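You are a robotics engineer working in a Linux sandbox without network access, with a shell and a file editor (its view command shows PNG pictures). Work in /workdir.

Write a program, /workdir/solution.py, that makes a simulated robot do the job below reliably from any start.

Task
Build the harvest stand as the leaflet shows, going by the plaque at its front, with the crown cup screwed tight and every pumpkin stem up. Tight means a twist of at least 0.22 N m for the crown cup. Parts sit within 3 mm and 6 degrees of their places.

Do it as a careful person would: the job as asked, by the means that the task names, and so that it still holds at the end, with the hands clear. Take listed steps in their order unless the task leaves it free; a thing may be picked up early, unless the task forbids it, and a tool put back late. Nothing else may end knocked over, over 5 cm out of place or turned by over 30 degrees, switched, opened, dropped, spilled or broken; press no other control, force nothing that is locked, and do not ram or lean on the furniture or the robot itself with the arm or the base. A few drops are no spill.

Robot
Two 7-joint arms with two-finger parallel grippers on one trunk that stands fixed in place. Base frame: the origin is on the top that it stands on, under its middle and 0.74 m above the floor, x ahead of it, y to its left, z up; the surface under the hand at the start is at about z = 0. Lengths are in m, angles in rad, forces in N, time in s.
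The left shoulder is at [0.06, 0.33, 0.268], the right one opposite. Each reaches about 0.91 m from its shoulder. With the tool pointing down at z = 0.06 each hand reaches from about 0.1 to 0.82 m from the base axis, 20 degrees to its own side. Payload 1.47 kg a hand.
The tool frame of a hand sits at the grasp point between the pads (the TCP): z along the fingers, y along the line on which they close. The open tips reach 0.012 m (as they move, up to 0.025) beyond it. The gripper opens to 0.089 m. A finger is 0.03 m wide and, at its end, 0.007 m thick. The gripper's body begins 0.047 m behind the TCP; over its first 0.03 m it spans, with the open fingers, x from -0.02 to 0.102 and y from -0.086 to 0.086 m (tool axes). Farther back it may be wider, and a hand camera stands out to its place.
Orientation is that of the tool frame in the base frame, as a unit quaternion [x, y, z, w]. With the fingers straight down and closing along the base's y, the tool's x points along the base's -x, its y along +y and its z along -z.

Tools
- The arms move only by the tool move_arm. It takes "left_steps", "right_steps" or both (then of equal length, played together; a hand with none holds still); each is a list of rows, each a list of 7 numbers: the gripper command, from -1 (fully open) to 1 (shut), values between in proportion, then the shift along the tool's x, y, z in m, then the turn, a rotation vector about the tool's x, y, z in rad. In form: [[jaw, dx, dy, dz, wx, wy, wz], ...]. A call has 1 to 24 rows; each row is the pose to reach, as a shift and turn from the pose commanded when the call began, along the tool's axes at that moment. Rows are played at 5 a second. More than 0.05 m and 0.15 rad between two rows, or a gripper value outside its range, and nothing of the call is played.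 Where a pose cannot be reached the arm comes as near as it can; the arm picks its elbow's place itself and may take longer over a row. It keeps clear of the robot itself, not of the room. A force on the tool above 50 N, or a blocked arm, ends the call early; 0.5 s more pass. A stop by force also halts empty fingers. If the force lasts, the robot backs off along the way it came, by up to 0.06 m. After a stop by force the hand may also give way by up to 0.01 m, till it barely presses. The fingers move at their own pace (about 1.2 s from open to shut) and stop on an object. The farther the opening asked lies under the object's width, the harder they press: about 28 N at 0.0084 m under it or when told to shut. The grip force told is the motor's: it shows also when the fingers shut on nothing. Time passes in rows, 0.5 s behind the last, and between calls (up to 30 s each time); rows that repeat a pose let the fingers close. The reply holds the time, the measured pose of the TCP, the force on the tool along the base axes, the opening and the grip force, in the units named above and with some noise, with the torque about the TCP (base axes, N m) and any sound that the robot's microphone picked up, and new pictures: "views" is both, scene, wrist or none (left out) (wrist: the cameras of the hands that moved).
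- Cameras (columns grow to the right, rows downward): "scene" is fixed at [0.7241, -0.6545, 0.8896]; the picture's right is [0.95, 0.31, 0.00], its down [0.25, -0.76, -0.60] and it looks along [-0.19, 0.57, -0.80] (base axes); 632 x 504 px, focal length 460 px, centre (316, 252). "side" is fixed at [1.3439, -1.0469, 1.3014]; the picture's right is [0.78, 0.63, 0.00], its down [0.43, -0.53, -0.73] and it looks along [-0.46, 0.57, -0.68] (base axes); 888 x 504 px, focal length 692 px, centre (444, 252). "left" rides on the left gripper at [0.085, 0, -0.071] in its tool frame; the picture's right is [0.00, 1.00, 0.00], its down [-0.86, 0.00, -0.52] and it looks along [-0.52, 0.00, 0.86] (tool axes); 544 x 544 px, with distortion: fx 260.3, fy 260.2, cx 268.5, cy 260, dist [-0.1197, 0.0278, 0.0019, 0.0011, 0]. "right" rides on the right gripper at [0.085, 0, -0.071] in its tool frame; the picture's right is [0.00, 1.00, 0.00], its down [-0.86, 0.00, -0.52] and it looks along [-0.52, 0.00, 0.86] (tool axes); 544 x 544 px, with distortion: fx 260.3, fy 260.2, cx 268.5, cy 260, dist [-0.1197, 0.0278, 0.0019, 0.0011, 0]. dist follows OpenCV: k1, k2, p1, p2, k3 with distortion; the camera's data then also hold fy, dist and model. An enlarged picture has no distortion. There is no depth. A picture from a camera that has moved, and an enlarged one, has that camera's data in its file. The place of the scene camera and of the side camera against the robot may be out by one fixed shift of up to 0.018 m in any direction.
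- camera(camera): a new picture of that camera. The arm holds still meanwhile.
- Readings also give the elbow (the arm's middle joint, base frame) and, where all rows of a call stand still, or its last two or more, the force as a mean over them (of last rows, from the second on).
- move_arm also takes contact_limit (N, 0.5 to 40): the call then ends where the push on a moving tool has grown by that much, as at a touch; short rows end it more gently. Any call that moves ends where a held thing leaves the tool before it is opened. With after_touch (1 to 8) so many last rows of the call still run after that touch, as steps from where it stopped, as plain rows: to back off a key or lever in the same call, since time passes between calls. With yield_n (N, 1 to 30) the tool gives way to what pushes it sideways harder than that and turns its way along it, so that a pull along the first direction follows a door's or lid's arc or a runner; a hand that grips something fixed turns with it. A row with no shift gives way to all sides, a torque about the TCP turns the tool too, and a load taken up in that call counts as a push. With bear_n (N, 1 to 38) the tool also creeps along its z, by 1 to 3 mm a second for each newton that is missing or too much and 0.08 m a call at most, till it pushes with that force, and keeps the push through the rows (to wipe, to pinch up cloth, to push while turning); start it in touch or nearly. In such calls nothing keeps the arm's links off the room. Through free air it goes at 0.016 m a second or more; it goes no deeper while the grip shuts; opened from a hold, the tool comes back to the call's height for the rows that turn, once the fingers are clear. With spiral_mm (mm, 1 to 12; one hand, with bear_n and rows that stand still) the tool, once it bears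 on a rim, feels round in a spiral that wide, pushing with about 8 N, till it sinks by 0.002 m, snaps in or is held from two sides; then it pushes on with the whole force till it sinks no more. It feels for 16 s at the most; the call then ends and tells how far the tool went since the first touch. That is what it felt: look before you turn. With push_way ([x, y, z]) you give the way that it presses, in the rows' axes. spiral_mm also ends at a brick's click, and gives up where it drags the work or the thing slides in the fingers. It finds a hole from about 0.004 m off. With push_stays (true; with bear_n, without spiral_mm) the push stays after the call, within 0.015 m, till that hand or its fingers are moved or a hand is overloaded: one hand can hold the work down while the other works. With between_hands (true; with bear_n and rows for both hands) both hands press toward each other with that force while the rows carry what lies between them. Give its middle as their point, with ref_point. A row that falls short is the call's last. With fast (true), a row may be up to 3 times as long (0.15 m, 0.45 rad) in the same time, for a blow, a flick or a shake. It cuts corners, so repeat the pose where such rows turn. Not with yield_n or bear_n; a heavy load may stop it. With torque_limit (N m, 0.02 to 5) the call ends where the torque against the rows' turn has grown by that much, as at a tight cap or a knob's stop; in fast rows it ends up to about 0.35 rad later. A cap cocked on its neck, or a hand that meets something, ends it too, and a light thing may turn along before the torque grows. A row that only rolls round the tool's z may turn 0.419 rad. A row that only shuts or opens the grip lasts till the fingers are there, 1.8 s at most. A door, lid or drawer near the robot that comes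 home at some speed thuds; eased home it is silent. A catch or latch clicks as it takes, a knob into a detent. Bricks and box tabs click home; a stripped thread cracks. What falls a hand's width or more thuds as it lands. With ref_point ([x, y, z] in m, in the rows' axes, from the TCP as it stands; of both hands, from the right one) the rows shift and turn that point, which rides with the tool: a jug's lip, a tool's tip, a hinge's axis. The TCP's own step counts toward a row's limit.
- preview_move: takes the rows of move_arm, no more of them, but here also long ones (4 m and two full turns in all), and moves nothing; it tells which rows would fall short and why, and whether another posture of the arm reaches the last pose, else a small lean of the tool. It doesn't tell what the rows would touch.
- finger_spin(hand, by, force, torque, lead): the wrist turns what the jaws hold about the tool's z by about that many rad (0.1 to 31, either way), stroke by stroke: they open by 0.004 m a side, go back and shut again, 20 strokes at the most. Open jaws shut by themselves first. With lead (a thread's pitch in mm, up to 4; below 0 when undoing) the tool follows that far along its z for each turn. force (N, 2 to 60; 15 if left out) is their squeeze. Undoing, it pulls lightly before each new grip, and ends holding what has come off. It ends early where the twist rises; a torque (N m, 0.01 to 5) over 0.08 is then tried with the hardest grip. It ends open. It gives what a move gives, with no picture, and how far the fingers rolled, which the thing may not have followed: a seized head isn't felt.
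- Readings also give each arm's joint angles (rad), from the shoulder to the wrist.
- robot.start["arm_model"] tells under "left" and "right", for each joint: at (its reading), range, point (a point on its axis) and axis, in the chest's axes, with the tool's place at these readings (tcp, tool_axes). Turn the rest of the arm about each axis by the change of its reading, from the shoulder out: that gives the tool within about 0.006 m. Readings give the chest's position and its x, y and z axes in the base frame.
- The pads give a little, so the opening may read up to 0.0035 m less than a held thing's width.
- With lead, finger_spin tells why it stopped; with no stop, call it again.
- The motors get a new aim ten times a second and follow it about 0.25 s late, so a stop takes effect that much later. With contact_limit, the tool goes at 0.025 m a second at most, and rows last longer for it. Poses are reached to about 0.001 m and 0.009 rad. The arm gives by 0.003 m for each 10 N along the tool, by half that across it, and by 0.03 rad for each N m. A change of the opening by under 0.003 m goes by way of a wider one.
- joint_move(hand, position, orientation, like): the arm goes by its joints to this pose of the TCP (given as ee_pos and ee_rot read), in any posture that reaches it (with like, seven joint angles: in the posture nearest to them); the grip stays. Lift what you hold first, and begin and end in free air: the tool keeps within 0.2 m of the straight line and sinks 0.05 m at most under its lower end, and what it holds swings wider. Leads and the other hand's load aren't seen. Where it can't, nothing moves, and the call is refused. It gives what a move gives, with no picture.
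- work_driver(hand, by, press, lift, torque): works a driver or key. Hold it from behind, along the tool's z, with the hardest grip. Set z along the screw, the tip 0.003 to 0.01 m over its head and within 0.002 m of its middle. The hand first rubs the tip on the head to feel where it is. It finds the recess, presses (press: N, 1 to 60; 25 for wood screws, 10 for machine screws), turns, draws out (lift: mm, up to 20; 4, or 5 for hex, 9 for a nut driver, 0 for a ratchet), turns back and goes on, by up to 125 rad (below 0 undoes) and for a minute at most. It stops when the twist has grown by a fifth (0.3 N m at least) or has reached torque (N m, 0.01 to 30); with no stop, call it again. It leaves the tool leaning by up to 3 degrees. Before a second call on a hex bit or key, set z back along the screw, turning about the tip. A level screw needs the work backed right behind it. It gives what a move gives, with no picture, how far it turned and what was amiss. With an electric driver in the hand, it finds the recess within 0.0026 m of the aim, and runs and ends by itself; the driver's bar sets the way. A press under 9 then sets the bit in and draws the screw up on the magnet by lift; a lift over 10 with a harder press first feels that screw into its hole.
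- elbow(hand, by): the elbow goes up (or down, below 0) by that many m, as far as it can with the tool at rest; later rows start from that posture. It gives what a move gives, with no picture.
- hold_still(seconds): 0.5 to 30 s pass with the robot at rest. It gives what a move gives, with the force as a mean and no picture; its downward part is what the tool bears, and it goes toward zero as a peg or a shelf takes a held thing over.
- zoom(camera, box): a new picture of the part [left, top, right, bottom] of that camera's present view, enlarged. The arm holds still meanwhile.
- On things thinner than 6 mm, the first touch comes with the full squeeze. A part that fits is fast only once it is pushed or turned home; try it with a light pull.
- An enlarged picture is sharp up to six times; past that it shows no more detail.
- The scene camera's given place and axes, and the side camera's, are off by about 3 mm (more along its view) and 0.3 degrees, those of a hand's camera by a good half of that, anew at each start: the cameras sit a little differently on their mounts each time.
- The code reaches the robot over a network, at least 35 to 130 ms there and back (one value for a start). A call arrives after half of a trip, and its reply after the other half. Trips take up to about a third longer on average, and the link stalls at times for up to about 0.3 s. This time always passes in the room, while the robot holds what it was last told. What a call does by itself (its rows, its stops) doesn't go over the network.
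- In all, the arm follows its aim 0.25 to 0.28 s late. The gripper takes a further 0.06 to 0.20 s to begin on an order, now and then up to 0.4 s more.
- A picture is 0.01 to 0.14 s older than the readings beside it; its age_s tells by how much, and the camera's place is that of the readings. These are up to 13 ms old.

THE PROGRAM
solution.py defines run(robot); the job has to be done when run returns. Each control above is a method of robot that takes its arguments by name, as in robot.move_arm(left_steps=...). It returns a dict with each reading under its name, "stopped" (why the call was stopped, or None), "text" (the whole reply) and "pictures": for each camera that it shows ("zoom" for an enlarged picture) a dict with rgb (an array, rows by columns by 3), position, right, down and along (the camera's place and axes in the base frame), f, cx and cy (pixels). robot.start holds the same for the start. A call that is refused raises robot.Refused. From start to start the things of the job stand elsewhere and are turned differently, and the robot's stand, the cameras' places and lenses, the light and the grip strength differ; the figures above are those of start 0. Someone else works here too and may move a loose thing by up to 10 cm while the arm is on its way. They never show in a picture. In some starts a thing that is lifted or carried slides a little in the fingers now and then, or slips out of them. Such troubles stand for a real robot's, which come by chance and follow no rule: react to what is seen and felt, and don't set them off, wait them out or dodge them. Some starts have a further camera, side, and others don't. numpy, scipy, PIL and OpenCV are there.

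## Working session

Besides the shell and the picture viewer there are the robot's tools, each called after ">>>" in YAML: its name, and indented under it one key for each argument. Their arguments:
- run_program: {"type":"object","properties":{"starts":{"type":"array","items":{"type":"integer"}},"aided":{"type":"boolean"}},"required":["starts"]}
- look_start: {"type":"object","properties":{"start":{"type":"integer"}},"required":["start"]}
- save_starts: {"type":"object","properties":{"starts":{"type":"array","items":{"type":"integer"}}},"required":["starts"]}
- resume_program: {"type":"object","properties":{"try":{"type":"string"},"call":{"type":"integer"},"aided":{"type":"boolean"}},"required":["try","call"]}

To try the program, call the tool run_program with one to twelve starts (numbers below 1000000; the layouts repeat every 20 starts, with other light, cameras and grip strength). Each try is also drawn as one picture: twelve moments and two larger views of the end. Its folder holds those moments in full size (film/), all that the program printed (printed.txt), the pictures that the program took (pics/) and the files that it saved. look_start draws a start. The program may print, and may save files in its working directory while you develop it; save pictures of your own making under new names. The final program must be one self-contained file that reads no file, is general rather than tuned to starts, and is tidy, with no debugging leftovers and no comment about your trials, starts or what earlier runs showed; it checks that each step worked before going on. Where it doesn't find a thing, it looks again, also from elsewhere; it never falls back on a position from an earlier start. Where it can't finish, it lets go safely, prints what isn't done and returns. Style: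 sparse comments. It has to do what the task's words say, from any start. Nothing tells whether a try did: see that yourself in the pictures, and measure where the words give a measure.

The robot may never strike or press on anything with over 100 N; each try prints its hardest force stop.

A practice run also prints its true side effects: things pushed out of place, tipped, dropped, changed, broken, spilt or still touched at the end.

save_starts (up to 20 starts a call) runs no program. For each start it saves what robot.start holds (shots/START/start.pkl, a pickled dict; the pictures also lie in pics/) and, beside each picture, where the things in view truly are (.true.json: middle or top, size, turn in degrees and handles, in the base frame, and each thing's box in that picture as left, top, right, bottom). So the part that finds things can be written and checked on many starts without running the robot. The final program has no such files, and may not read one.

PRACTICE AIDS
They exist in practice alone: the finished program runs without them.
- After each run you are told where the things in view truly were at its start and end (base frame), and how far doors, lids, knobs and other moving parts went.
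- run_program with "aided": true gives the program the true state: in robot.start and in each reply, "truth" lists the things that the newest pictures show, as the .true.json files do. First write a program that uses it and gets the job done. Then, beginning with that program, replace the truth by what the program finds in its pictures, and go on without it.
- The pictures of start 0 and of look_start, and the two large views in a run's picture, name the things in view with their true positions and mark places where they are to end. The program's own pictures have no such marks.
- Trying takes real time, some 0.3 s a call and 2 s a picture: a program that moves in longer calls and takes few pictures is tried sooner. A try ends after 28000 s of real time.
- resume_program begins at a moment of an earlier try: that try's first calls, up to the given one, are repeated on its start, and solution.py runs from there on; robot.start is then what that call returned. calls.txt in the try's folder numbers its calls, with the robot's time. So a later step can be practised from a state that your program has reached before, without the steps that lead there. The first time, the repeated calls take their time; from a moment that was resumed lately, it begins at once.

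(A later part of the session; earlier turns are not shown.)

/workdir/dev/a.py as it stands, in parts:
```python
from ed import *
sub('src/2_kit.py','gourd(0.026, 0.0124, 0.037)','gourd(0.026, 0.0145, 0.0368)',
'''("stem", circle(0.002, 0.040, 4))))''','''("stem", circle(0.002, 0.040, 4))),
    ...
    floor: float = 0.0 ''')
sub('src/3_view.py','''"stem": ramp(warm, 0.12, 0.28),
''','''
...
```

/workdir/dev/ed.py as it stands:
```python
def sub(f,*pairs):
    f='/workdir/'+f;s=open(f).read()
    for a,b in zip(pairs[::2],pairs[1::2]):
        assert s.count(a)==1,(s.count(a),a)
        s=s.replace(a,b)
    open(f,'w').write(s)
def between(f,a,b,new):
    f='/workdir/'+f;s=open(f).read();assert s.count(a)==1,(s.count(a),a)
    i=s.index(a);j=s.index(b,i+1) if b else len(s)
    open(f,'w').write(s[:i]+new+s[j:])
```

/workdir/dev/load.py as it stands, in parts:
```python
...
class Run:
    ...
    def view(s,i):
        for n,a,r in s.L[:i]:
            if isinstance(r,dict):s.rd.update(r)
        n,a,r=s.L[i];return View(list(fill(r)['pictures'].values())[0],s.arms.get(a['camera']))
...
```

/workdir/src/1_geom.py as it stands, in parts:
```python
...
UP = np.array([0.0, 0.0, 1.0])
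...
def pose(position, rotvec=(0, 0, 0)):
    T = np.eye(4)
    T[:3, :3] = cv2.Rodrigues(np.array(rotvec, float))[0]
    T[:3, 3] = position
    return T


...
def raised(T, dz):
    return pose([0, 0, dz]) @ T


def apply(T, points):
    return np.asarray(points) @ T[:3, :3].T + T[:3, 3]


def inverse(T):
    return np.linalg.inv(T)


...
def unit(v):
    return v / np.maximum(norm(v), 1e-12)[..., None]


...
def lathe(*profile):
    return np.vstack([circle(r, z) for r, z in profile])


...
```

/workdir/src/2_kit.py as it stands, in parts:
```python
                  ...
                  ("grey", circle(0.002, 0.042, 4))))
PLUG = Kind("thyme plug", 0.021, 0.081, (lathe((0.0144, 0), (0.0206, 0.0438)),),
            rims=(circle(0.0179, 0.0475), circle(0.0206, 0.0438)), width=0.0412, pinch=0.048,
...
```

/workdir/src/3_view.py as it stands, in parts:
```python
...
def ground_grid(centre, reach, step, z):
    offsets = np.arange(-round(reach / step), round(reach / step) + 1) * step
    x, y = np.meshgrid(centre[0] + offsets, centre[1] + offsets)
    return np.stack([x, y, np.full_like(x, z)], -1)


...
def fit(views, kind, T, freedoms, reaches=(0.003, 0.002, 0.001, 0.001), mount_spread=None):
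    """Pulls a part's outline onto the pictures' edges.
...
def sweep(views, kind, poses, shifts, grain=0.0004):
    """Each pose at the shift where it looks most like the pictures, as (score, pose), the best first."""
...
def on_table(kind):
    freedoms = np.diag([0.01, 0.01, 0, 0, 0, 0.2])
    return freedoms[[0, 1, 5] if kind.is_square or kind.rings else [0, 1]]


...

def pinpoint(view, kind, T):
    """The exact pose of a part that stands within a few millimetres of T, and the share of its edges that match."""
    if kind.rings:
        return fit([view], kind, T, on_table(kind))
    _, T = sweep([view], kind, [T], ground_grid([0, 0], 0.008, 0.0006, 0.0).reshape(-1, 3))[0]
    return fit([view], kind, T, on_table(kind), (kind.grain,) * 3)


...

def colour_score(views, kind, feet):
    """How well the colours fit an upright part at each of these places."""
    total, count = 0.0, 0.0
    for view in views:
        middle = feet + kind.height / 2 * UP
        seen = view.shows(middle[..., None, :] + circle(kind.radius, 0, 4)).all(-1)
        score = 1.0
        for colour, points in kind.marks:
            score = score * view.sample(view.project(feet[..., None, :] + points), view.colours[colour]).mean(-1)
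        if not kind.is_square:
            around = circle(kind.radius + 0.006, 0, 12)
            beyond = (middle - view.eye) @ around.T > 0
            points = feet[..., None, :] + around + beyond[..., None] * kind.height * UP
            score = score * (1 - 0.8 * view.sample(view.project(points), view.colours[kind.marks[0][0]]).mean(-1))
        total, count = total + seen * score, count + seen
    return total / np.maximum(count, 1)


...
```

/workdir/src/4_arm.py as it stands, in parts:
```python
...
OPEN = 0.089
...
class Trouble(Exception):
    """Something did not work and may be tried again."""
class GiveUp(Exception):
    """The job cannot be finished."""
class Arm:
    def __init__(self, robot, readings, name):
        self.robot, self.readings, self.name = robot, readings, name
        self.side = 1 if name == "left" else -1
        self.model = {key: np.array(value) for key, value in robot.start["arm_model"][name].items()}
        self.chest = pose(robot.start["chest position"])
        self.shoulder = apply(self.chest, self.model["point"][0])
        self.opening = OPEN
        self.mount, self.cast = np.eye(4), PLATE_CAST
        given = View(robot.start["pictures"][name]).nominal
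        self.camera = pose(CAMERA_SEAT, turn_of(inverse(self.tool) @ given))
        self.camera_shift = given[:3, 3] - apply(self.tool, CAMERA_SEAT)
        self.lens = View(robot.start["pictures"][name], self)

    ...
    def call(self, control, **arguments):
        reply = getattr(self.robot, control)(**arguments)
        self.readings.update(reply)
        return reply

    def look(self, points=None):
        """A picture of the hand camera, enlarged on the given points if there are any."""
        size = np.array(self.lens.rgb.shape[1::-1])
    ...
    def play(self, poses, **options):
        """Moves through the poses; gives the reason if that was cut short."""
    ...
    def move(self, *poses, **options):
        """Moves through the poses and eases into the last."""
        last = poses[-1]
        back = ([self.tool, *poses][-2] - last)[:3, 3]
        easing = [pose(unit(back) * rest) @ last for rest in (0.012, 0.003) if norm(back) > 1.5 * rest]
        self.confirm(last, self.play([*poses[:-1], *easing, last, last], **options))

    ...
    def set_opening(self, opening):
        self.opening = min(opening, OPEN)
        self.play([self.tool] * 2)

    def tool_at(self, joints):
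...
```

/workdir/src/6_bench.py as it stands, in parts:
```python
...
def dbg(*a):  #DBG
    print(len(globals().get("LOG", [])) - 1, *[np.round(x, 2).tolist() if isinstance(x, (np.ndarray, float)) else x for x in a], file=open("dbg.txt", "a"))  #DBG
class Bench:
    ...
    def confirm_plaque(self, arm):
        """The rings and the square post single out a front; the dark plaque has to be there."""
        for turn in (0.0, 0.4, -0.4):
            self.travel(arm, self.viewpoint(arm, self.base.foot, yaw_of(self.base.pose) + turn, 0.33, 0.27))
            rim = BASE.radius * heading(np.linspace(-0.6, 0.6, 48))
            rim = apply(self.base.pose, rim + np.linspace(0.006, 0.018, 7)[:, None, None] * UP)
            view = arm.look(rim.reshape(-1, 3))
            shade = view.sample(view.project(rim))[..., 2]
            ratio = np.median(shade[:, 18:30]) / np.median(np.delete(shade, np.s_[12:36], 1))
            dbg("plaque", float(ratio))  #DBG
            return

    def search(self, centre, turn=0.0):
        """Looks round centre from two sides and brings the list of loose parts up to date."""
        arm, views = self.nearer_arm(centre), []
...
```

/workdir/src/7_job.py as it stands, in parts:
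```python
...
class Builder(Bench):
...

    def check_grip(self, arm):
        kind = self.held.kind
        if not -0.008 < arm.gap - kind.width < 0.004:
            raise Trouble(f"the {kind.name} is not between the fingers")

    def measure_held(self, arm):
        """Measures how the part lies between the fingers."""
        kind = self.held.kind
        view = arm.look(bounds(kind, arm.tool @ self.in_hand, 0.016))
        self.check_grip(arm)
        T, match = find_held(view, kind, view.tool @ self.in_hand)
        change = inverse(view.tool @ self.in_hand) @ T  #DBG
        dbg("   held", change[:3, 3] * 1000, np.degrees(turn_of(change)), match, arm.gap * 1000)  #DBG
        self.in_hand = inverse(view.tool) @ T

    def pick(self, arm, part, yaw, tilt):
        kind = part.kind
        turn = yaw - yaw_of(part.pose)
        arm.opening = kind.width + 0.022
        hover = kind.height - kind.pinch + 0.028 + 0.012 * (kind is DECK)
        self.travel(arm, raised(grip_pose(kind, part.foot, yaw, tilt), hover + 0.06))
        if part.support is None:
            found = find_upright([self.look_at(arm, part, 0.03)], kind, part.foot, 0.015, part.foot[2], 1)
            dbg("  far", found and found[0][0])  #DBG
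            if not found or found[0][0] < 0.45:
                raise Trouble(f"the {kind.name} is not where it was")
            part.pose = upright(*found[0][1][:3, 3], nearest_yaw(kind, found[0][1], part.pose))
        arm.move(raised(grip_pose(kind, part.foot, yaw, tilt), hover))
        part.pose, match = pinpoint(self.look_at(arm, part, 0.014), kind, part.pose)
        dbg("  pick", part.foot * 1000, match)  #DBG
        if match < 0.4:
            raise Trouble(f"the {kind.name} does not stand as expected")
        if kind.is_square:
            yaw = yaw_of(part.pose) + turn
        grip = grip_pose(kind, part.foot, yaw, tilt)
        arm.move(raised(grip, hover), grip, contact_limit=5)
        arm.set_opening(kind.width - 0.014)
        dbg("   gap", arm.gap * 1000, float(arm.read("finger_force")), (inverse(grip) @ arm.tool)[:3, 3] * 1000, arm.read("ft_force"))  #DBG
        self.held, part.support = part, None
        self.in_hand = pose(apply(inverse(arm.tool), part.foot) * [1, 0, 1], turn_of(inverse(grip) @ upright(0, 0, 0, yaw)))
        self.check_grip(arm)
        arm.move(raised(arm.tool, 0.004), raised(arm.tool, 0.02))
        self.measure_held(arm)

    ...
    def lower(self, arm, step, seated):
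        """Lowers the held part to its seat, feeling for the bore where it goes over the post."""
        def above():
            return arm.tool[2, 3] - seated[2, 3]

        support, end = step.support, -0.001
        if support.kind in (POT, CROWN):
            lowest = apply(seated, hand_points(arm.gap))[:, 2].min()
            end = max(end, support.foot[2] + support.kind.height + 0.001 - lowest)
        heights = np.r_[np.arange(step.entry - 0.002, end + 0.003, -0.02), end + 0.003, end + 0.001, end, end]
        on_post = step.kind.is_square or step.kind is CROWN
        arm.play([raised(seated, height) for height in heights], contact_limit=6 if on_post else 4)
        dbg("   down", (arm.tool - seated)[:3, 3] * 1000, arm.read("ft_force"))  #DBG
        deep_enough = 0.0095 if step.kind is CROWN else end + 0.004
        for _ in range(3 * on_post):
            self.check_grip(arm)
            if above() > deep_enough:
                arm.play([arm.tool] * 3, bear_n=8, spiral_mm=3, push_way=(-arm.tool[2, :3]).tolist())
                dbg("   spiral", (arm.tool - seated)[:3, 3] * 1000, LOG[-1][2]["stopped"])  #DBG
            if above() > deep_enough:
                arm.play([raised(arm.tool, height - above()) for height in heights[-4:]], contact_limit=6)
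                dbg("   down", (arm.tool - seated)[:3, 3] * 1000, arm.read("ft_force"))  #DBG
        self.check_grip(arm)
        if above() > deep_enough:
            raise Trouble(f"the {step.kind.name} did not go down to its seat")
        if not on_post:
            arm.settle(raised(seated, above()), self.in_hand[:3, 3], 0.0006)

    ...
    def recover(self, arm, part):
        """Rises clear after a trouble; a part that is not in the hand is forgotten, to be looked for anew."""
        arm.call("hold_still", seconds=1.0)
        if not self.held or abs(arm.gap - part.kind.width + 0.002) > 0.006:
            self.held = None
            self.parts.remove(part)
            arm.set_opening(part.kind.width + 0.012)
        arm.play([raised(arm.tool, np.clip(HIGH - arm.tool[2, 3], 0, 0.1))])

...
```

View /workdir/dev/z.jpg

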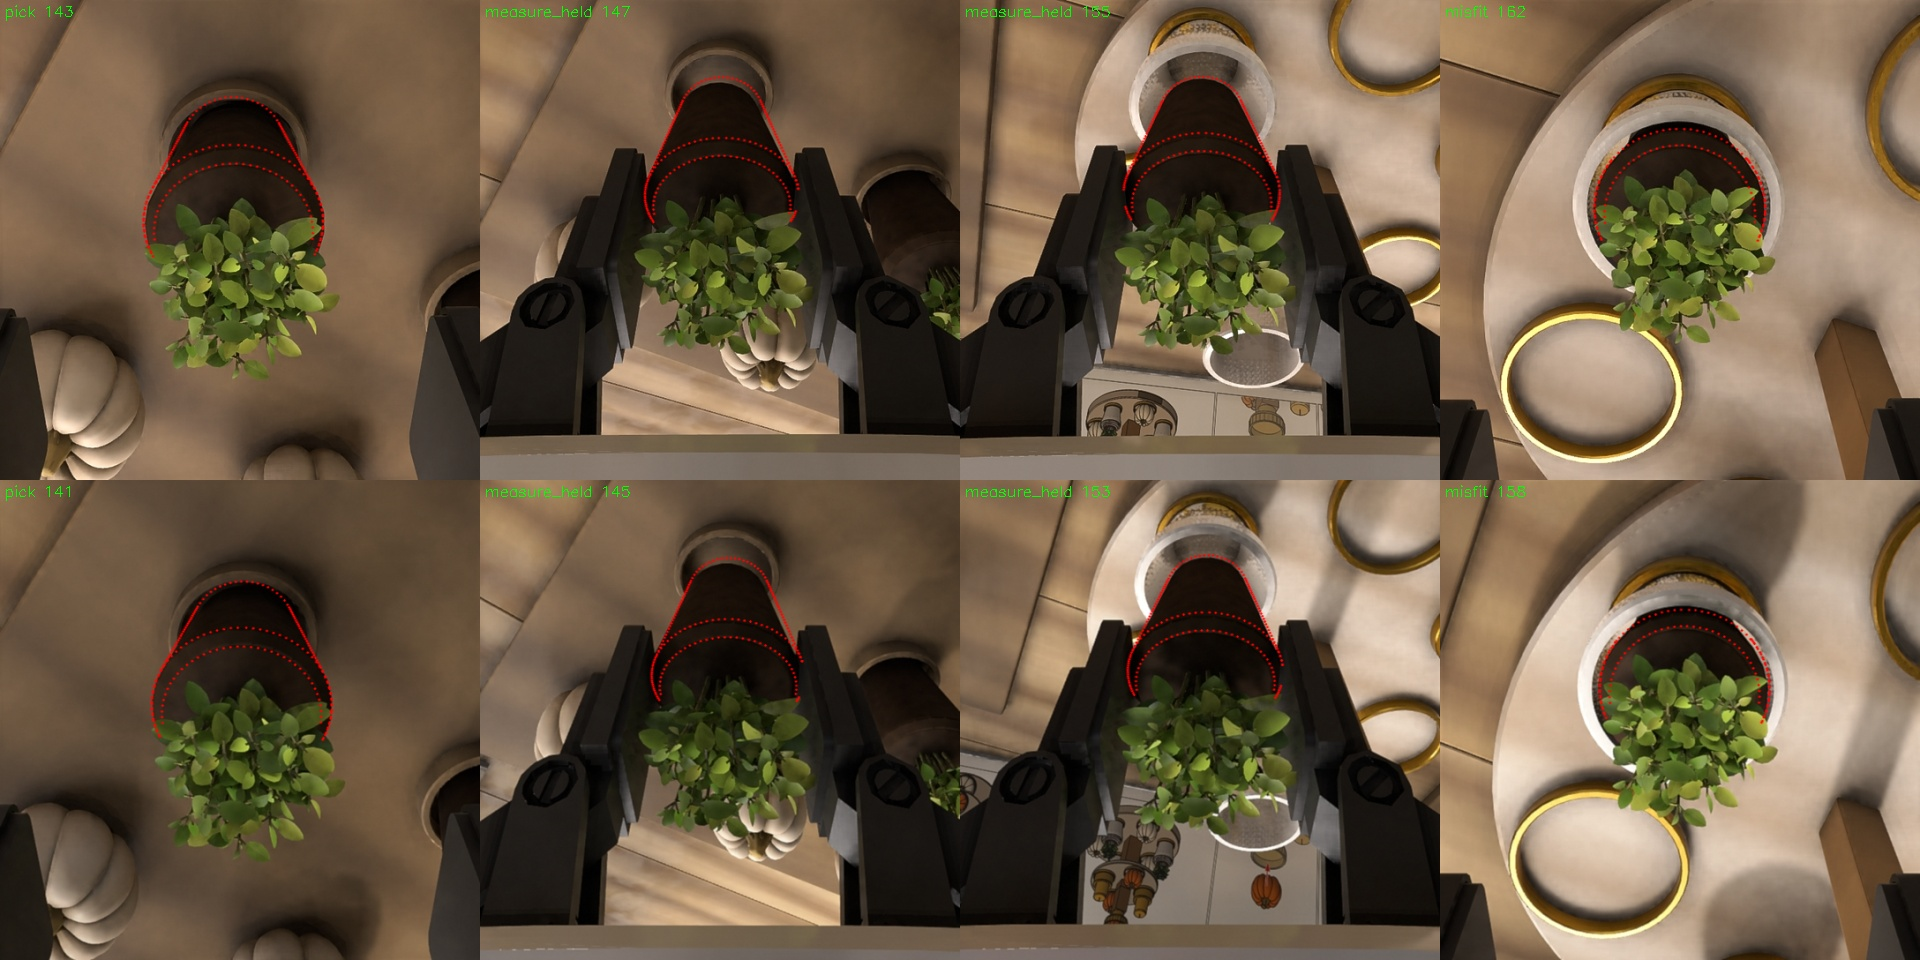

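```bash
cd /workdir/dev && cat > e.py <<'E'
from ed import *
sub('src/2_kit.py','(lathe((0.0144, 0), (0.0206, 0.0438)),)','(lathe((0.0135, 0), (0.0147, 0.002), (0.0206, 0.0438)),)')
between('src/3_view.py','def pinpoint(','def colour_score(','''def level_shifts(reach, step):
    return ground_grid([0, 0], reach, step, 0.0).reshape(-1, 3)


def pinpoint(view, kind, T):
    """The exact pose of a part that stands within a few millimetres of T, and the share of its edges that match."""
    if kind.rings:
        return fit([view], kind, T, on_table(kind))
    _, T = sweep([view], kind, [T], level_shifts(0.009, 0.0006))[0]
    return fit([view], kind, T, on_table(kind), (kind.grain,) * 3)


def find_held(view, kind, T):
    """Likewise for a part that may have slid or pivoted between fingers that close along its y."""
    ray = unit(apply(inverse(T), view.eye) - kind.height / 2 * UP) * [1, 0, 1]
    across = np.cross(ray, [0, 1, 0])
    freedoms = [[*0.004 * across, 0, 0, 0], [0, 0.001, 0, 0, 0, 0]]
    depths, pivots = [0.0], [0.0]
    if not kind.ribs:
        freedoms += [[*0.004 * ray, 0, 0, 0], [-0.1 * kind.pinch, 0, 0, 0, 0.1, 0]]
        depths, pivots = np.arange(-3, 4) * 0.002, np.arange(-2, 3) * 0.06
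    if kind.is_square:
        freedoms += [[0, 0.01 * kind.pinch, 0, 0.01, 0, 0], [0, 0, 0, 0, 0, 0.01]]
    if kind.rings:
        return fit([view], kind, T, freedoms)
    shifts = np.array([a * across + b * ray for a in np.arange(-14, 15) * 0.0007 for b in depths])
    poses = [T @ pose(kind.pinch * UP, [0, pivot, 0]) @ pose(-kind.pinch * UP) for pivot in pivots]
    stayed = sweep([view], kind, [T], level_shifts(0.001, 0.0005))[0]
    slid = sweep([view], kind, poses, shifts @ T[:3, :3].T)[0]
    if stayed[0] > 0.8 * slid[0] and not kind.is_square:
        return fit([view], kind, stayed[1], 0.1 * on_table(kind), (kind.grain,) * 3)
    return fit([view], kind, slid[1], freedoms, (kind.grain,) * 3)


''')
sub('src/4_arm.py','''        self.opening = OPEN
''','''        self.opening, self.loaded = OPEN, False
''','''        self.readings.update(reply)
''','''        self.readings.update(reply)
        if self.loaded and self.gap < self.opening + 0.004:
            self.loaded = False
            raise Trouble(f"the {self.name} hand is empty")
''','''        self.opening = min(opening, OPEN)
        self.play([self.tool] * 2)
''','''        self.opening, self.loaded = min(opening, OPEN), False
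        self.play([self.tool] * 2)

    def grip(self, width):
        self.set_opening(width - 0.014)
        if not -0.008 < self.gap - width < 0.004:
            raise Trouble(f"the {self.name} hand did not get a hold")
        self.loaded = True
''')
sub('src/6_bench.py','''            dbg("plaque", float(ratio))  #DBG
            return
''','''            dbg("plaque", float(ratio))  #DBG
            if ratio < 0.7:
                return
        raise GiveUp("the plaque was not found")
''')
between('src/7_job.py','    def check_grip(','    def measure_held(','')
sub('src/7_job.py','''0.016))
        self.check_grip(arm)
''','''0.016))
''','arm.set_opening(kind.width - 0.014)','arm.grip(kind.width)','''        self.check_grip(arm)
        arm.move(raised(arm.tool, 0.004)''','''        arm.move(raised(arm.tool, 0.004)''','''            self.check_grip(arm)
            if above''','''            if above''','''        self.check_grip(arm)
        if above''','''        if above''','if not self.held or abs(arm.gap - part.kind.width + 0.002) > 0.006:','if not arm.loaded:')
E
python3 e.py; cd ..; sh dev/mk.sh
```

```text
(no output)
```

>>> run_program:
  starts: [12,13,14,15,16,17]
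  aided: true

```text
start 12: the program ran to its end; ended at 844 s after 558 calls; force stops 0; side effects: none; picture: runs/019_start12/film.png
truly, at the start (base frame, m): stand base middle [0.492, -0.045, 0.103], turned 91.0 degrees; thumb pot middle [0.603, -0.428, 0.031], turned 93.0 degrees; thyme plug middle [0.514, -0.432, 0.049], turned 93.0 degrees; baby pumpkin middle [0.413, -0.438, 0.029], turned 93.0 degrees; thumb pot middle [0.598, -0.334, 0.031], turned 93.0 degrees; thyme plug middle [0.509, -0.337, 0.049], turned 93.0 degrees; baby pumpkin middle [0.409, -0.342, 0.029], turned 133.0 degrees; thumb pot middle [0.594, -0.239, 0.031], turned 93.0 degrees; thyme plug middle [0.505, -0.242, 0.049], turned 93.0 degrees; baby pumpkin middle [0.405, -0.247, 0.029], turned 173.0 degrees; long spacer middle [0.347, 0.364, 0.056], turned 93.0 degrees; short spacer middle [0.417, 0.368, 0.033], turned 93.0 degrees; round deck middle [0.412, 0.228, 0.02], turned 93.0 degrees; candle cup middle [0.534, 0.149, 0.019], turned 93.0 degrees; beeswax candle middle [0.526, 0.297, 0.031], turned 93.0 degrees; candle cup middle [0.53, 0.224, 0.019], turned 93.0 degrees
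truly, at the end (base frame, m): stand base middle [0.493, -0.045, 0.103], turned 90.0 degrees; thumb pot middle [0.535, -0.118, 0.047], turned 83.0 degrees; thyme plug middle [0.536, -0.118, 0.07], turned 85.0 degrees; baby pumpkin middle [0.45, 0.029, 0.045], turned -128.0 degrees; thumb pot middle [0.407, -0.046, 0.047], turned 150.0 degrees; thyme plug middle [0.406, -0.044, 0.07], turned 163.0 degrees; baby pumpkin middle [0.45, -0.118, 0.045], turned 12.0 degrees; thumb pot middle [0.535, 0.029, 0.047], turned 83.0 degrees; thyme plug middle [0.537, 0.028, 0.07], turned 71.0 degrees; baby pumpkin middle [0.579, -0.045, 0.045], turned 144.0 degrees; long spacer middle [0.493, -0.045, 0.071], turned -179.0 degrees; short spacer middle [0.493, -0.045, 0.168], turned 90.0 degrees; round deck middle [0.493, -0.046, 0.131], turned -179.0 degrees; candle cup middle [0.491, 0.009, 0.138], turned 64.0 degrees; beeswax candle middle [0.491, 0.01, 0.154], turned 64.0 degrees; candle cup middle [0.494, -0.099, 0.138], turned 54.0 degrees
the right hand is empty; trying again
real 726 cpu 26

start 13: the program ran to its end; ended at 877 s after 582 calls; force stops 0; side effects: none; picture: runs/019_start13/film.png
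truly, at the start (base frame, m): stand base middle [0.521, -0.038, 0.103], turned 90.0 degrees; thumb pot middle [0.575, -0.467, 0.031], turned 86.0 degrees; thyme plug middle [0.486, -0.462, 0.049], turned 86.0 degrees; baby pumpkin middle [0.385, -0.456, 0.029], turned 86.0 degrees; thumb pot middle [0.58, -0.373, 0.031], turned 86.0 degrees; thyme plug middle [0.491, -0.367, 0.049], turned 86.0 degrees; baby pumpkin middle [0.391, -0.361, 0.029], turned 126.0 degrees; thumb pot middle [0.586, -0.278, 0.031], turned 86.0 degrees; thyme plug middle [0.497, -0.272, 0.049], turned 86.0 degrees; baby pumpkin middle [0.397, -0.266, 0.029], turned 166.0 degrees; long spacer middle [0.35, 0.365, 0.056], turned 90.0 degrees; short spacer middle [0.42, 0.365, 0.033], turned 90.0 degrees; round deck middle [0.407, 0.225, 0.02], turned 90.0 degrees; candle cup middle [0.525, 0.14, 0.019], turned 90.0 degrees; beeswax candle middle [0.525, 0.288, 0.031], turned 90.0 degrees; candle cup middle [0.525, 0.215, 0.019], turned 90.0 degrees
truly, at the end (base frame, m): stand base middle [0.521, -0.038, 0.103], turned 91.0 degrees; thumb pot middle [0.564, -0.11, 0.047], turned 77.0 degrees; thyme plug middle [0.565, -0.109, 0.07], turned 86.0 degrees; baby pumpkin middle [0.479, -0.111, 0.045], turned -13.0 degrees; thumb pot middle [0.436, -0.039, 0.047], turned 157.0 degrees; thyme plug middle [0.437, -0.037, 0.07], turned 97.0 degrees; baby pumpkin middle [0.477, 0.036, 0.045], turned -144.0 degrees; thumb pot middle [0.562, 0.036, 0.047], turned 87.0 degrees; thyme plug middle [0.563, 0.036, 0.07], turned 47.0 degrees; baby pumpkin middle [0.606, -0.037, 0.045], turned -162.0 degrees; long spacer middle [0.521, -0.037, 0.071], turned -179.0 degrees; short spacer middle [0.521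, -0.037, 0.168], turned 90.0 degrees; round deck middle [0.521, -0.037, 0.131], turned -180.0 degrees; candle cup middle [0.52, 0.018, 0.138], turned -20.0 degrees; beeswax candle middle [0.52, 0.018, 0.154], turned 70.0 degrees; candle cup middle [0.521, -0.091, 0.138], turned 51.0 degrees
real 721 cpu 26

start 14: the program ran to its end; ended at 996 s after 664 calls; force stops 0; side effects: none; picture: runs/019_start14/film.png
truly, at the start (base frame, m): stand base middle [0.514, -0.054, 0.103], turned 91.0 degrees; thumb pot middle [0.582, -0.456, 0.031], turned 90.0 degrees; thyme plug middle [0.492, -0.456, 0.049], turned 90.0 degrees; baby pumpkin middle [0.392, -0.457, 0.029], turned 90.0 degrees; thumb pot middle [0.581, -0.361, 0.031], turned 90.0 degrees; thyme plug middle [0.492, -0.361, 0.049], turned 90.0 degrees; baby pumpkin middle [0.392, -0.361, 0.029], turned 130.0 degrees; thumb pot middle [0.581, -0.266, 0.031], turned 90.0 degrees; thyme plug middle [0.492, -0.266, 0.049], turned 90.0 degrees; baby pumpkin middle [0.391, -0.266, 0.029], turned 170.0 degrees; long spacer middle [0.347, 0.362, 0.056], turned 92.0 degrees; short spacer middle [0.417, 0.365, 0.033], turned 92.0 degrees; round deck middle [0.409, 0.225, 0.02], turned 92.0 degrees; candle cup middle [0.53, 0.144, 0.019], turned 92.0 degrees; beeswax candle middle [0.525, 0.292, 0.031], turned 92.0 degrees; candle cup middle [0.528, 0.219, 0.019], turned 92.0 degrees
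truly, at the end (base frame, m): stand base middle [0.514, -0.054, 0.103], turned 91.0 degrees; thumb pot middle [0.558, -0.126, 0.047], turned 81.0 degrees; thyme plug middle [0.559, -0.126, 0.07], turned 88.0 degrees; baby pumpkin middle [0.473, 0.018, 0.045], turned -129.0 degrees; thumb pot middle [0.428, -0.054, 0.047], turned 133.0 degrees; thyme plug middle [0.429, -0.053, 0.07], turned 174.0 degrees; baby pumpkin middle [0.473, -0.128, 0.045], turned 59.0 degrees; thumb pot middle [0.556, 0.02, 0.047], turned 110.0 degrees; thyme plug middle [0.556, 0.02, 0.07], turned 71.0 degrees; baby pumpkin middle [0.6, -0.053, 0.045], turned -159.0 degrees; long spacer middle [0.514, -0.054, 0.071], turned -179.0 degrees; short spacer middle [0.515, -0.054, 0.168], turned 91.0 degrees; round deck middle [0.514, -0.054, 0.131], turned -179.0 degrees; candle cup middle [0.513, 0.001, 0.138], turned 64.0 degrees; beeswax candle middle [0.514, 0.0, 0.154], turned 64.0 degrees; candle cup middle [0.517, -0.109, 0.138], turned 53.0 degrees
the white pumpkin does not stand as expected; trying again
real 855 cpu 27

start 15: the program ran to its end; ended at 909 s after 570 calls; force stops 0; side effects: none; picture: runs/019_start15/film.png
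truly, at the start (base frame, m): stand base middle [0.475, -0.045, 0.103], turned 90.0 degrees; thumb pot middle [0.591, -0.463, 0.031], turned 86.0 degrees; thyme plug middle [0.502, -0.457, 0.049], turned 86.0 degrees; baby pumpkin middle [0.401, -0.451, 0.029], turned 86.0 degrees; thumb pot middle [0.597, -0.368, 0.031], turned 86.0 degrees; thyme plug middle [0.508, -0.362, 0.049], turned 86.0 degrees; baby pumpkin middle [0.408, -0.355, 0.029], turned 126.0 degrees; thumb pot middle [0.603, -0.273, 0.031], turned 86.0 degrees; thyme plug middle [0.514, -0.267, 0.049], turned 86.0 degrees; baby pumpkin middle [0.414, -0.26, 0.029], turned 166.0 degrees; long spacer middle [0.355, 0.371, 0.056], turned 90.0 degrees; short spacer middle [0.425, 0.371, 0.033], turned 90.0 degrees; round deck middle [0.412, 0.231, 0.02], turned 90.0 degrees; candle cup middle [0.53, 0.146, 0.019], turned 90.0 degrees; beeswax candle middle [0.53, 0.294, 0.031], turned 90.0 degrees; candle cup middle [0.53, 0.221, 0.019], turned 90.0 degrees
truly, at the end (base frame, m): stand base middle [0.474, -0.044, 0.103], turned 88.0 degrees; thumb pot middle [0.513, -0.12, 0.047], turned 74.0 degrees; thyme plug middle [0.514, -0.119, 0.07], turned 83.0 degrees; baby pumpkin middle [0.428, -0.116, 0.045], turned 54.0 degrees; thumb pot middle [0.389, -0.043, 0.047], turned 105.0 degrees; thyme plug middle [0.39, -0.042, 0.07], turned 94.0 degrees; baby pumpkin middle [0.434, 0.03, 0.045], turned -146.0 degrees; thumb pot middle [0.518, 0.027, 0.047], turned 85.0 degrees; thyme plug middle [0.52, 0.027, 0.07], turned 73.0 degrees; baby pumpkin middle [0.558, -0.048, 0.045], turned 135.0 degrees; long spacer middle [0.474, -0.045, 0.071], turned 178.0 degrees; short spacer middle [0.474, -0.045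, 0.168], turned 88.0 degrees; round deck middle [0.474, -0.044, 0.131], turned 178.0 degrees; candle cup middle [0.475, 0.01, 0.138], turned 67.0 degrees; beeswax candle middle [0.475, 0.01, 0.154], turned 68.0 degrees; candle cup middle [0.47, -0.098, 0.138], turned 49.0 degrees
real 743 cpu 26

start 16: the program ran to its end; ended at 601 s after 493 calls; force stops 0; side effects: none; picture: runs/019_start16/film.png
truly, at the start (base frame, m): stand base middle [0.482, -0.039, 0.103], turned 92.0 degrees; thumb pot middle [0.586, -0.449, 0.031], turned 92.0 degrees; thyme plug middle [0.497, -0.452, 0.049], turned 92.0 degrees; baby pumpkin middle [0.397, -0.456, 0.029], turned 92.0 degrees; thumb pot middle [0.583, -0.354, 0.031], turned 92.0 degrees; thyme plug middle [0.494, -0.357, 0.049], turned 92.0 degrees; baby pumpkin middle [0.393, -0.361, 0.029], turned 132.0 degrees; thumb pot middle [0.579, -0.259, 0.031], turned 92.0 degrees; thyme plug middle [0.49, -0.262, 0.049], turned 92.0 degrees; baby pumpkin middle [0.39, -0.266, 0.029], turned 172.0 degrees; long spacer middle [0.354, 0.375, 0.056], turned 88.0 degrees; short spacer middle [0.424, 0.372, 0.033], turned 88.0 degrees; round deck middle [0.407, 0.233, 0.02], turned 88.0 degrees; candle cup middle [0.522, 0.145, 0.019], turned 88.0 degrees; beeswax candle middle [0.527, 0.293, 0.031], turned 88.0 degrees; candle cup middle [0.525, 0.22, 0.019], turned 88.0 degrees
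truly, at the end (base frame, m): stand base middle [0.482, -0.039, 0.103], turned 92.0 degrees; thumb pot middle [0.527, -0.112, 0.047], turned 84.0 degrees; thyme plug middle [0.528, -0.113, 0.07], turned 90.0 degrees; baby pumpkin middle [0.442, -0.114, 0.045], turned -2.0 degrees; thumb pot middle [0.397, -0.042, 0.047], turned 134.0 degrees; thyme plug middle [0.397, -0.041, 0.07], turned 164.0 degrees; baby pumpkin middle [0.437, 0.033, 0.045], turned -141.0 degrees; thumb pot middle [0.522, 0.036, 0.047], turned 84.0 degrees; thyme plug middle [0.521, 0.037, 0.07], turned 144.0 degrees; baby pumpkin middle [0.566, -0.037, 0.045], turned 104.0 degrees; long spacer middle [0.483, -0.039, 0.072], turned -178.0 degrees; short spacer middle [0.424, 0.372, 0.033], turned 88.0 degrees; round deck middle [0.483, -0.039, 0.131], turned -177.0 degrees; candle cup middle [0.479, 0.017, 0.138], turned 71.0 degrees; beeswax candle middle [0.479, 0.017, 0.154], turned 70.0 degrees; candle cup middle [0.486, -0.092, 0.138], turned 60.0 degrees
the candle does not stand as expected; trying again
the candle does not stand as expected; trying again
the candle does not stand as expected; trying again
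the candle does not stand as expected; trying again
the candle does not stand as expected; trying again
the candle does not stand as expected; trying again
GiveUp('the candle could not be set in its place')
real 508 cpu 28

start 17: the program ran to its end; ended at 571 s after 463 calls; force stops 0; side effects: none; picture: runs/019_start17/film.png
truly, at the start (base frame, m): stand base middle [0.437, -0.045, 0.103], turned 136.0 degrees; thumb pot middle [0.796, -0.233, 0.031], turned 139.0 degrees; thyme plug middle [0.737, -0.3, 0.049], turned 139.0 degrees; baby pumpkin middle [0.672, -0.376, 0.029], turned 139.0 degrees; thumb pot middle [0.724, -0.171, 0.031], turned 139.0 degrees; thyme plug middle [0.665, -0.238, 0.049], turned 139.0 degrees; baby pumpkin middle [0.6, -0.314, 0.029], turned 179.0 degrees; thumb pot middle [0.652, -0.108, 0.031], turned 139.0 degrees; thyme plug middle [0.593, -0.176, 0.049], turned 139.0 degrees; baby pumpkin middle [0.528, -0.252, 0.029], turned -141.0 degrees; long spacer middle [0.06, 0.152, 0.056], turned 135.0 degrees; short spacer middle [0.11, 0.202, 0.033], turned 135.0 degrees; round deck middle [0.199, 0.093, 0.02], turned 135.0 degrees; candle cup middle [0.343, 0.117, 0.019], turned 135.0 degrees; beeswax candle middle [0.238, 0.221, 0.031], turned 135.0 degrees; candle cup middle [0.29, 0.17, 0.019], turned 135.0 degrees
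truly, at the end (base frame, m): stand base middle [0.437, -0.045, 0.103], turned 136.0 degrees; thumb pot middle [0.52, -0.065, 0.047], turned -142.0 degrees; thyme plug middle [0.519, -0.066, 0.07], turned -129.0 degrees; baby pumpkin middle [0.461, -0.126, 0.045], turned 6.0 degrees; thumb pot middle [0.378, -0.106, 0.047], turned 105.0 degrees; thyme plug middle [0.378, -0.106, 0.07], turned 151.0 degrees; baby pumpkin middle [0.356, -0.025, 0.045], turned -15.0 degrees; thumb pot middle [0.414, 0.036, 0.047], turned -178.0 degrees; thyme plug middle [0.414, 0.036, 0.07], turned -175.0 degrees; baby pumpkin middle [0.496, 0.016, 0.045], turned -92.0 degrees; long spacer middle [0.437, -0.045, 0.072], turned -44.0 degrees; short spacer middle [0.11, 0.202, 0.033], turned 135.0 degrees; round deck middle [0.438, -0.044, 0.131], turned 46.0 degrees; candle cup middle [0.399, -0.006, 0.138], turned 71.0 degrees; beeswax candle middle [0.398, -0.007, 0.154], turned 140.0 degrees; candle cup middle [0.477, -0.082, 0.138], turned 101.0 degrees
the thumb pot does not stand as expected; trying again
the right arm fell short; trying again
Trouble('the right arm fell short')
real 469 cpu 24
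```

View /workdir/runs/019_start12/film.png

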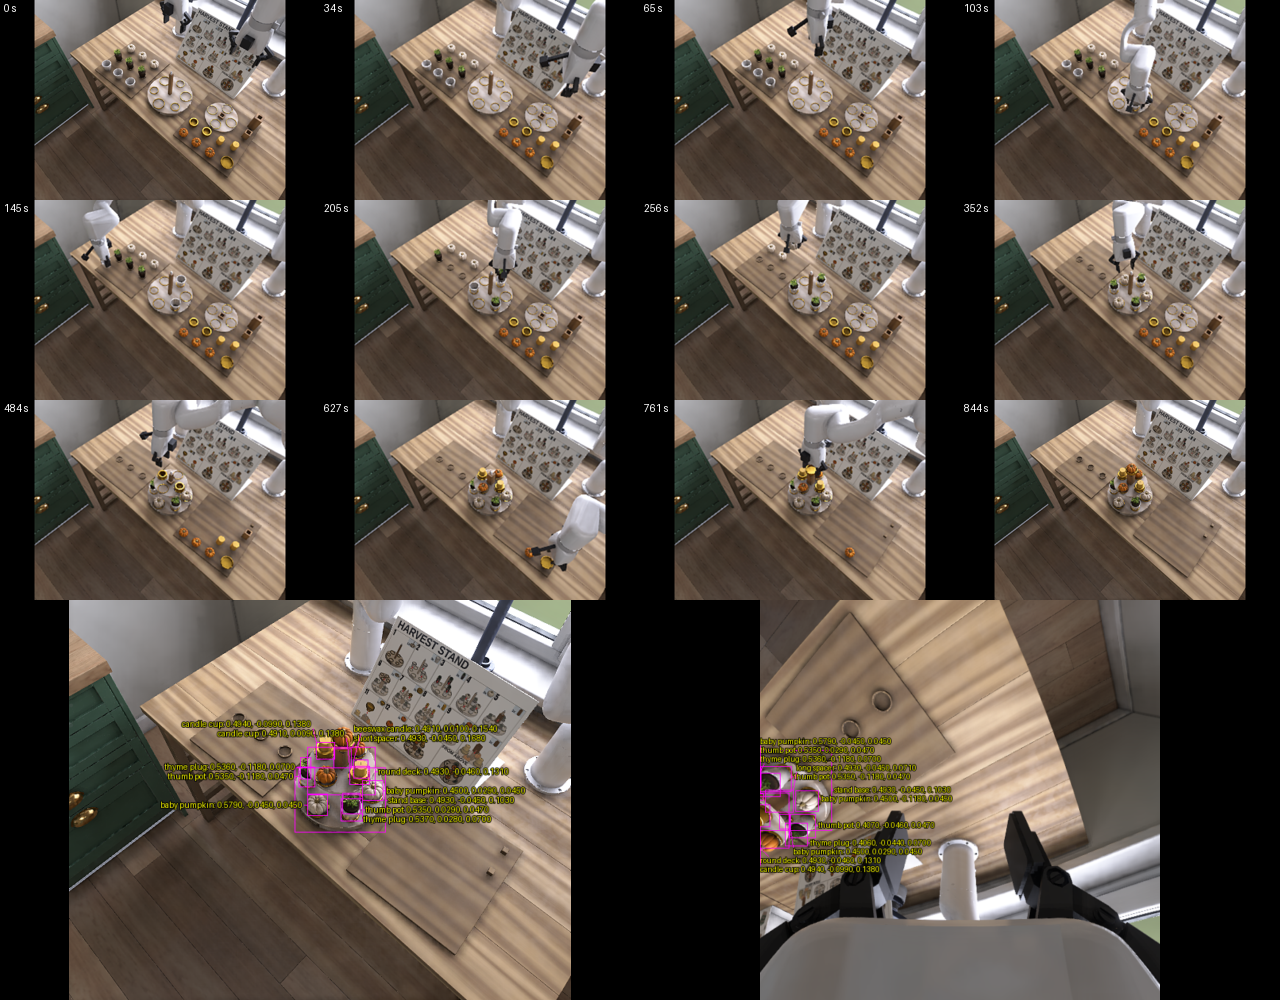

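```bash
cd /workdir/runs; for s in 12 13 14 15; do echo == $s; sed -n '/crown cup/,$p' 019_start$s/dbg.txt | grep -v -e far -e gap -e pick| cut -c1-170; done; grep -B6 -A8 TROUBLE 019_start12/dbg.txt | cut -c1-150
```

```text
== 12
493 crown cup left tilt 0.0 [-40.0, -39.54]
502    held [0.36, 0.04, -0.0] [0.0, 0.0, -0.0] 0.91 53.6
506    support [-0.9, -0.43] -0.0 0.85 20
507    held [0.05, 0.0, 0.0] [-0.0, -0.0, -0.0] 0.86 53.6
509    held [-0.02, -0.01, 0.0] [-0.0, -0.0, -0.0] 0.91 53.6
511    down [1.04, -0.2, 8.0] [-0.6, 1.2, -0.5]
512    started [-0.16, -0.57, 7.8] None
515    spin None 14.99 [-0.87, 0.46, 5.7]
517    spin None 14.99 [0.4, 0.58, 3.2]
519    spin the twist at the wrist rose to the torque asked for 6.86 [1.06, 0.12, 0.6]
529    twist [0.0, 0.0, 0.15, 0.16, 0.16, 0.12, 0.14, 0.2, 0.26, 0.29, 0.29] 10.8
533    check [0.5, 0.14] 0.0 0.93
533 orange pumpkin left tilt 0.0 [0.0, -39.54]
542    held [0.22, 0.02, 0.0] [-0.0, 0.0, -0.0] 0.78 43.5
546    support [0.1, -0.11] 0.0 0.92 165
547    held [-0.04, 0.03, 0.0] [-0.0, 0.0, -0.0] 0.83 43.5
549    held [0.14, 0.03, 0.0] [0.0, 0.0, -0.0] 0.83 43.5
551    down [-0.06, 0.1, 1.1] [-0.3, 0.6, -0.4]
554    check [-0.42, -1.47] 0.0 0.81
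== 13
523 crown cup left tilt 0.0 [-40.0, -39.63]
532    held [0.12, 0.07, -0.0] [0.0, 0.0, 0.0] 0.89 53.7
536    support [-0.3, -0.35] -0.0 0.85 20
537    held [0.11, -0.03, 0.0] [-0.0, -0.0, 0.0] 0.89 53.7
539    held [-0.09, 0.02, -0.0] [-0.0, -0.0, 0.0] 0.92 53.7
541    down [0.32, -0.21, 7.9] [-0.4, -0.5, 0.5]
542    started [-0.4, -0.32, 7.5] None
545    spin None 14.99 [0.78, 0.42, 5.21]
547    spin None 14.99 [0.23, 0.19, 1.01]
549    spin the twist at the wrist rose to the torque asked for 6.74 [-0.71, 0.46, -0.3]
552    twist [0.0, 0.0, 0.35, 0.35] 10.5
556    check [-0.02, -0.0] -0.0 0.91
556 orange pumpkin left tilt 0.0 [-10.0, -39.64]
566    held [-0.11, 0.04, -0.0] [0.0, 0.0, -0.0] 0.77 44.0
570    support [-0.05, 0.04] -0.0 0.95 164
571    held [0.07, -0.05, 0.0] [-0.0, -0.0, -0.0] 0.87 44.0
573    held [-0.06, 0.0, -0.0] [0.0, -0.0, 0.0] 0.82 44.0
575    down [-0.08, -0.55, -0.0] [0.6, -0.4, 1.4]
578    check [0.02, -0.53] -0.0 0.82
== 14
562 crown cup left tilt 0.0 [-40.0, -38.93]
571    held [-1.48, -0.13, 0.01] [-0.0, 0.0, 0.0] 0.88 53.9
575    support [-1.3, 0.72] -0.0 0.9 20
576    held [0.03, -0.09, 0.0] [-0.0, -0.0, 0.0] 0.87 53.9
578    held [-0.09, -0.09, 0.0] [-0.0, -0.0, 0.0] 0.89 53.9
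582    down [-0.32, -0.51, 13.0] [0.1, -1.4, -0.8]
583    spiral [-1.22, -0.21, 7.3] stopped in row 3 (left hand): it sank and bears again, or is held from two sides; the commanded pose is now the measured one
584    started [-1.19, 0.47, 7.1] None
587    spin None 14.99 [-1.21, 0.29, 3.7]
589    spin None 14.99 [-0.53, 0.35, 1.41]
591    spin the twist at the wrist rose to the torque asked for 6.58 [-1.18, -0.45, -1.59]
602    twist [0.0, 0.0, 0.26, 0.22, 0.18, 0.15, 0.13, 0.15, 0.09, 0.18, 0.29, 0.32] 9.1
606    check [-0.47, 0.07] -0.0 0.87
606 orange pumpkin left tilt 0.0 [0.0, -38.93]
615    held [-1.33, -0.23, 1.23] [-0.0, 0.0, -0.0] 0.7 42.6
619    support [-0.69, -1.19] -0.0 0.87 162
620    held [-0.24, 0.22, 0.0] [0.0, 0.0, 0.0] 0.84 42.6
622    held [0.05, -0.14, 0.0] [-0.0, 0.0, -0.0] 0.83 42.6
626    down [-0.2, -0.49, 2.04] [-0.2, -0.5, 0.8]
629    check [0.7, -1.66] -0.0 0.89
629 orange pumpkin right tilt 0.0 [31.07, 31.07]
641    held [-0.56, 0.43, 0.0] [0.0, -0.0, 0.0] 0.84 42.1
644    support [0.61, 1.37] -0.0 0.94 167
645    held [-0.05, 0.25, 0.0] [-0.0, 0.0, -0.0] 0.86 42.1
647    held [0.03, -0.05, 0.0] [0.0, -0.0, 0.0] 0.84 42.1
651    down [-1.0, -1.09, 1.4] [0.3, -0.4, -0.6]
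660    check [0.17, 0.05] -0.0 0.83
== 15
489 crown cup left tilt 0.0 [-40.0, -40.02]
498    held [-0.22, 0.07, -0.0] [0.0, 0.0, 0.0] 0.94 53.4
502    support [-0.24, -0.04] -0.0 0.86 20
503    held [0.02, 0.01, 0.0] [0.0, -0.0, 0.0] 0.9 53.4
505    held [-0.05, -0.03, -0.0] [0.0, -0.0, -0.0] 0.94 53.4
506    down [0.27, 0.38, 8.0] [0.8, 0.5, 1.2]
507    started [-0.11, -0.07, 7.8] None
510    spin None 14.99 [-0.2, 0.74, 5.11]
512    spin None 14.99 [1.07, 0.56, 2.4]
514    spin the twist at the wrist rose to the torque asked for 10.12 [-1.26, 0.27, 1.51]
517    twist [0.0, 0.0, 0.3, 0.3] 14.6
521    check [-1.07, 1.21] -0.0 0.85
521 orange pumpkin left tilt 0.0 [0.0, -40.02]
530    held [-0.34, 0.02, -0.0] [0.0, -0.0, -0.0] 0.77 42.2
534    support [0.02, -0.51] -0.0 0.9 168
535    held [0.19, 0.17, 0.0] [0.0, 0.0, -0.0] 0.85 42.2
537    held [-0.09, 0.0, 0.0] [0.0, 0.0, 0.0] 0.82 42.2
540    down [-0.32, -0.3, 0.1] [-0.3, -0.8, 0.1]
543    check [-0.04, -2.5] -0.0 0.84
543 orange pumpkin right tilt 0.0 [29.98, 29.98]
555    held [0.29, 0.52, 0.0] [-0.0, -0.0, -0.0] 0.88 41.9
558    support [0.73, 0.34] -0.0 0.92 167
559    held [0.06, 0.02, 0.0] [0.0, 0.0, 0.0] 0.88 41.9
561    held [-0.01, -0.19, -0.0] [0.0, -0.0, 0.0] 0.83 41.9
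562    down [0.34, 0.78, 0.7] [-0.7, 0.1, 0.3]
566    check [-0.66, -0.7] -0.0 0.83
217    down [0.08, -0.94, 0.31] [0.5, -1.2, 1.6]
223    check [0.87, -0.04] 0.0 0.73
223 white pumpkin right tilt -0.26 [30.0, 120.36]
227   far 0.74
229   pick [409.28, -341.66, 8.0] 0.76
231    gap 50.3 27.6 [-0.99, 0.36, -0.88] [-0.2, -0.6, -0.2]
232 TROUBLE the right hand is empty
235 white pumpkin right tilt -0.26 [-20.0, 120.36]
237   far 0.69
239   pick [413.6, -437.29, 8.0] 0.8
241    gap 51.3 28.0 [-0.02, -0.2, -0.62] [-0.4, 0.1, 0.9]
243    held [-0.18, 0.41, -0.0] [0.0, 0.0, -0.0] 0.81 51.3
249    support [-0.2, -0.63] -0.05 0.95 97
250    held [-0.24, -0.18, 0.01] [-0.0, 0.0, -0.0] 0.85 51.3
252    held [0.06, -0.02, -0.0] [0.0, -0.0, -0.0] 0.9 51.3
```

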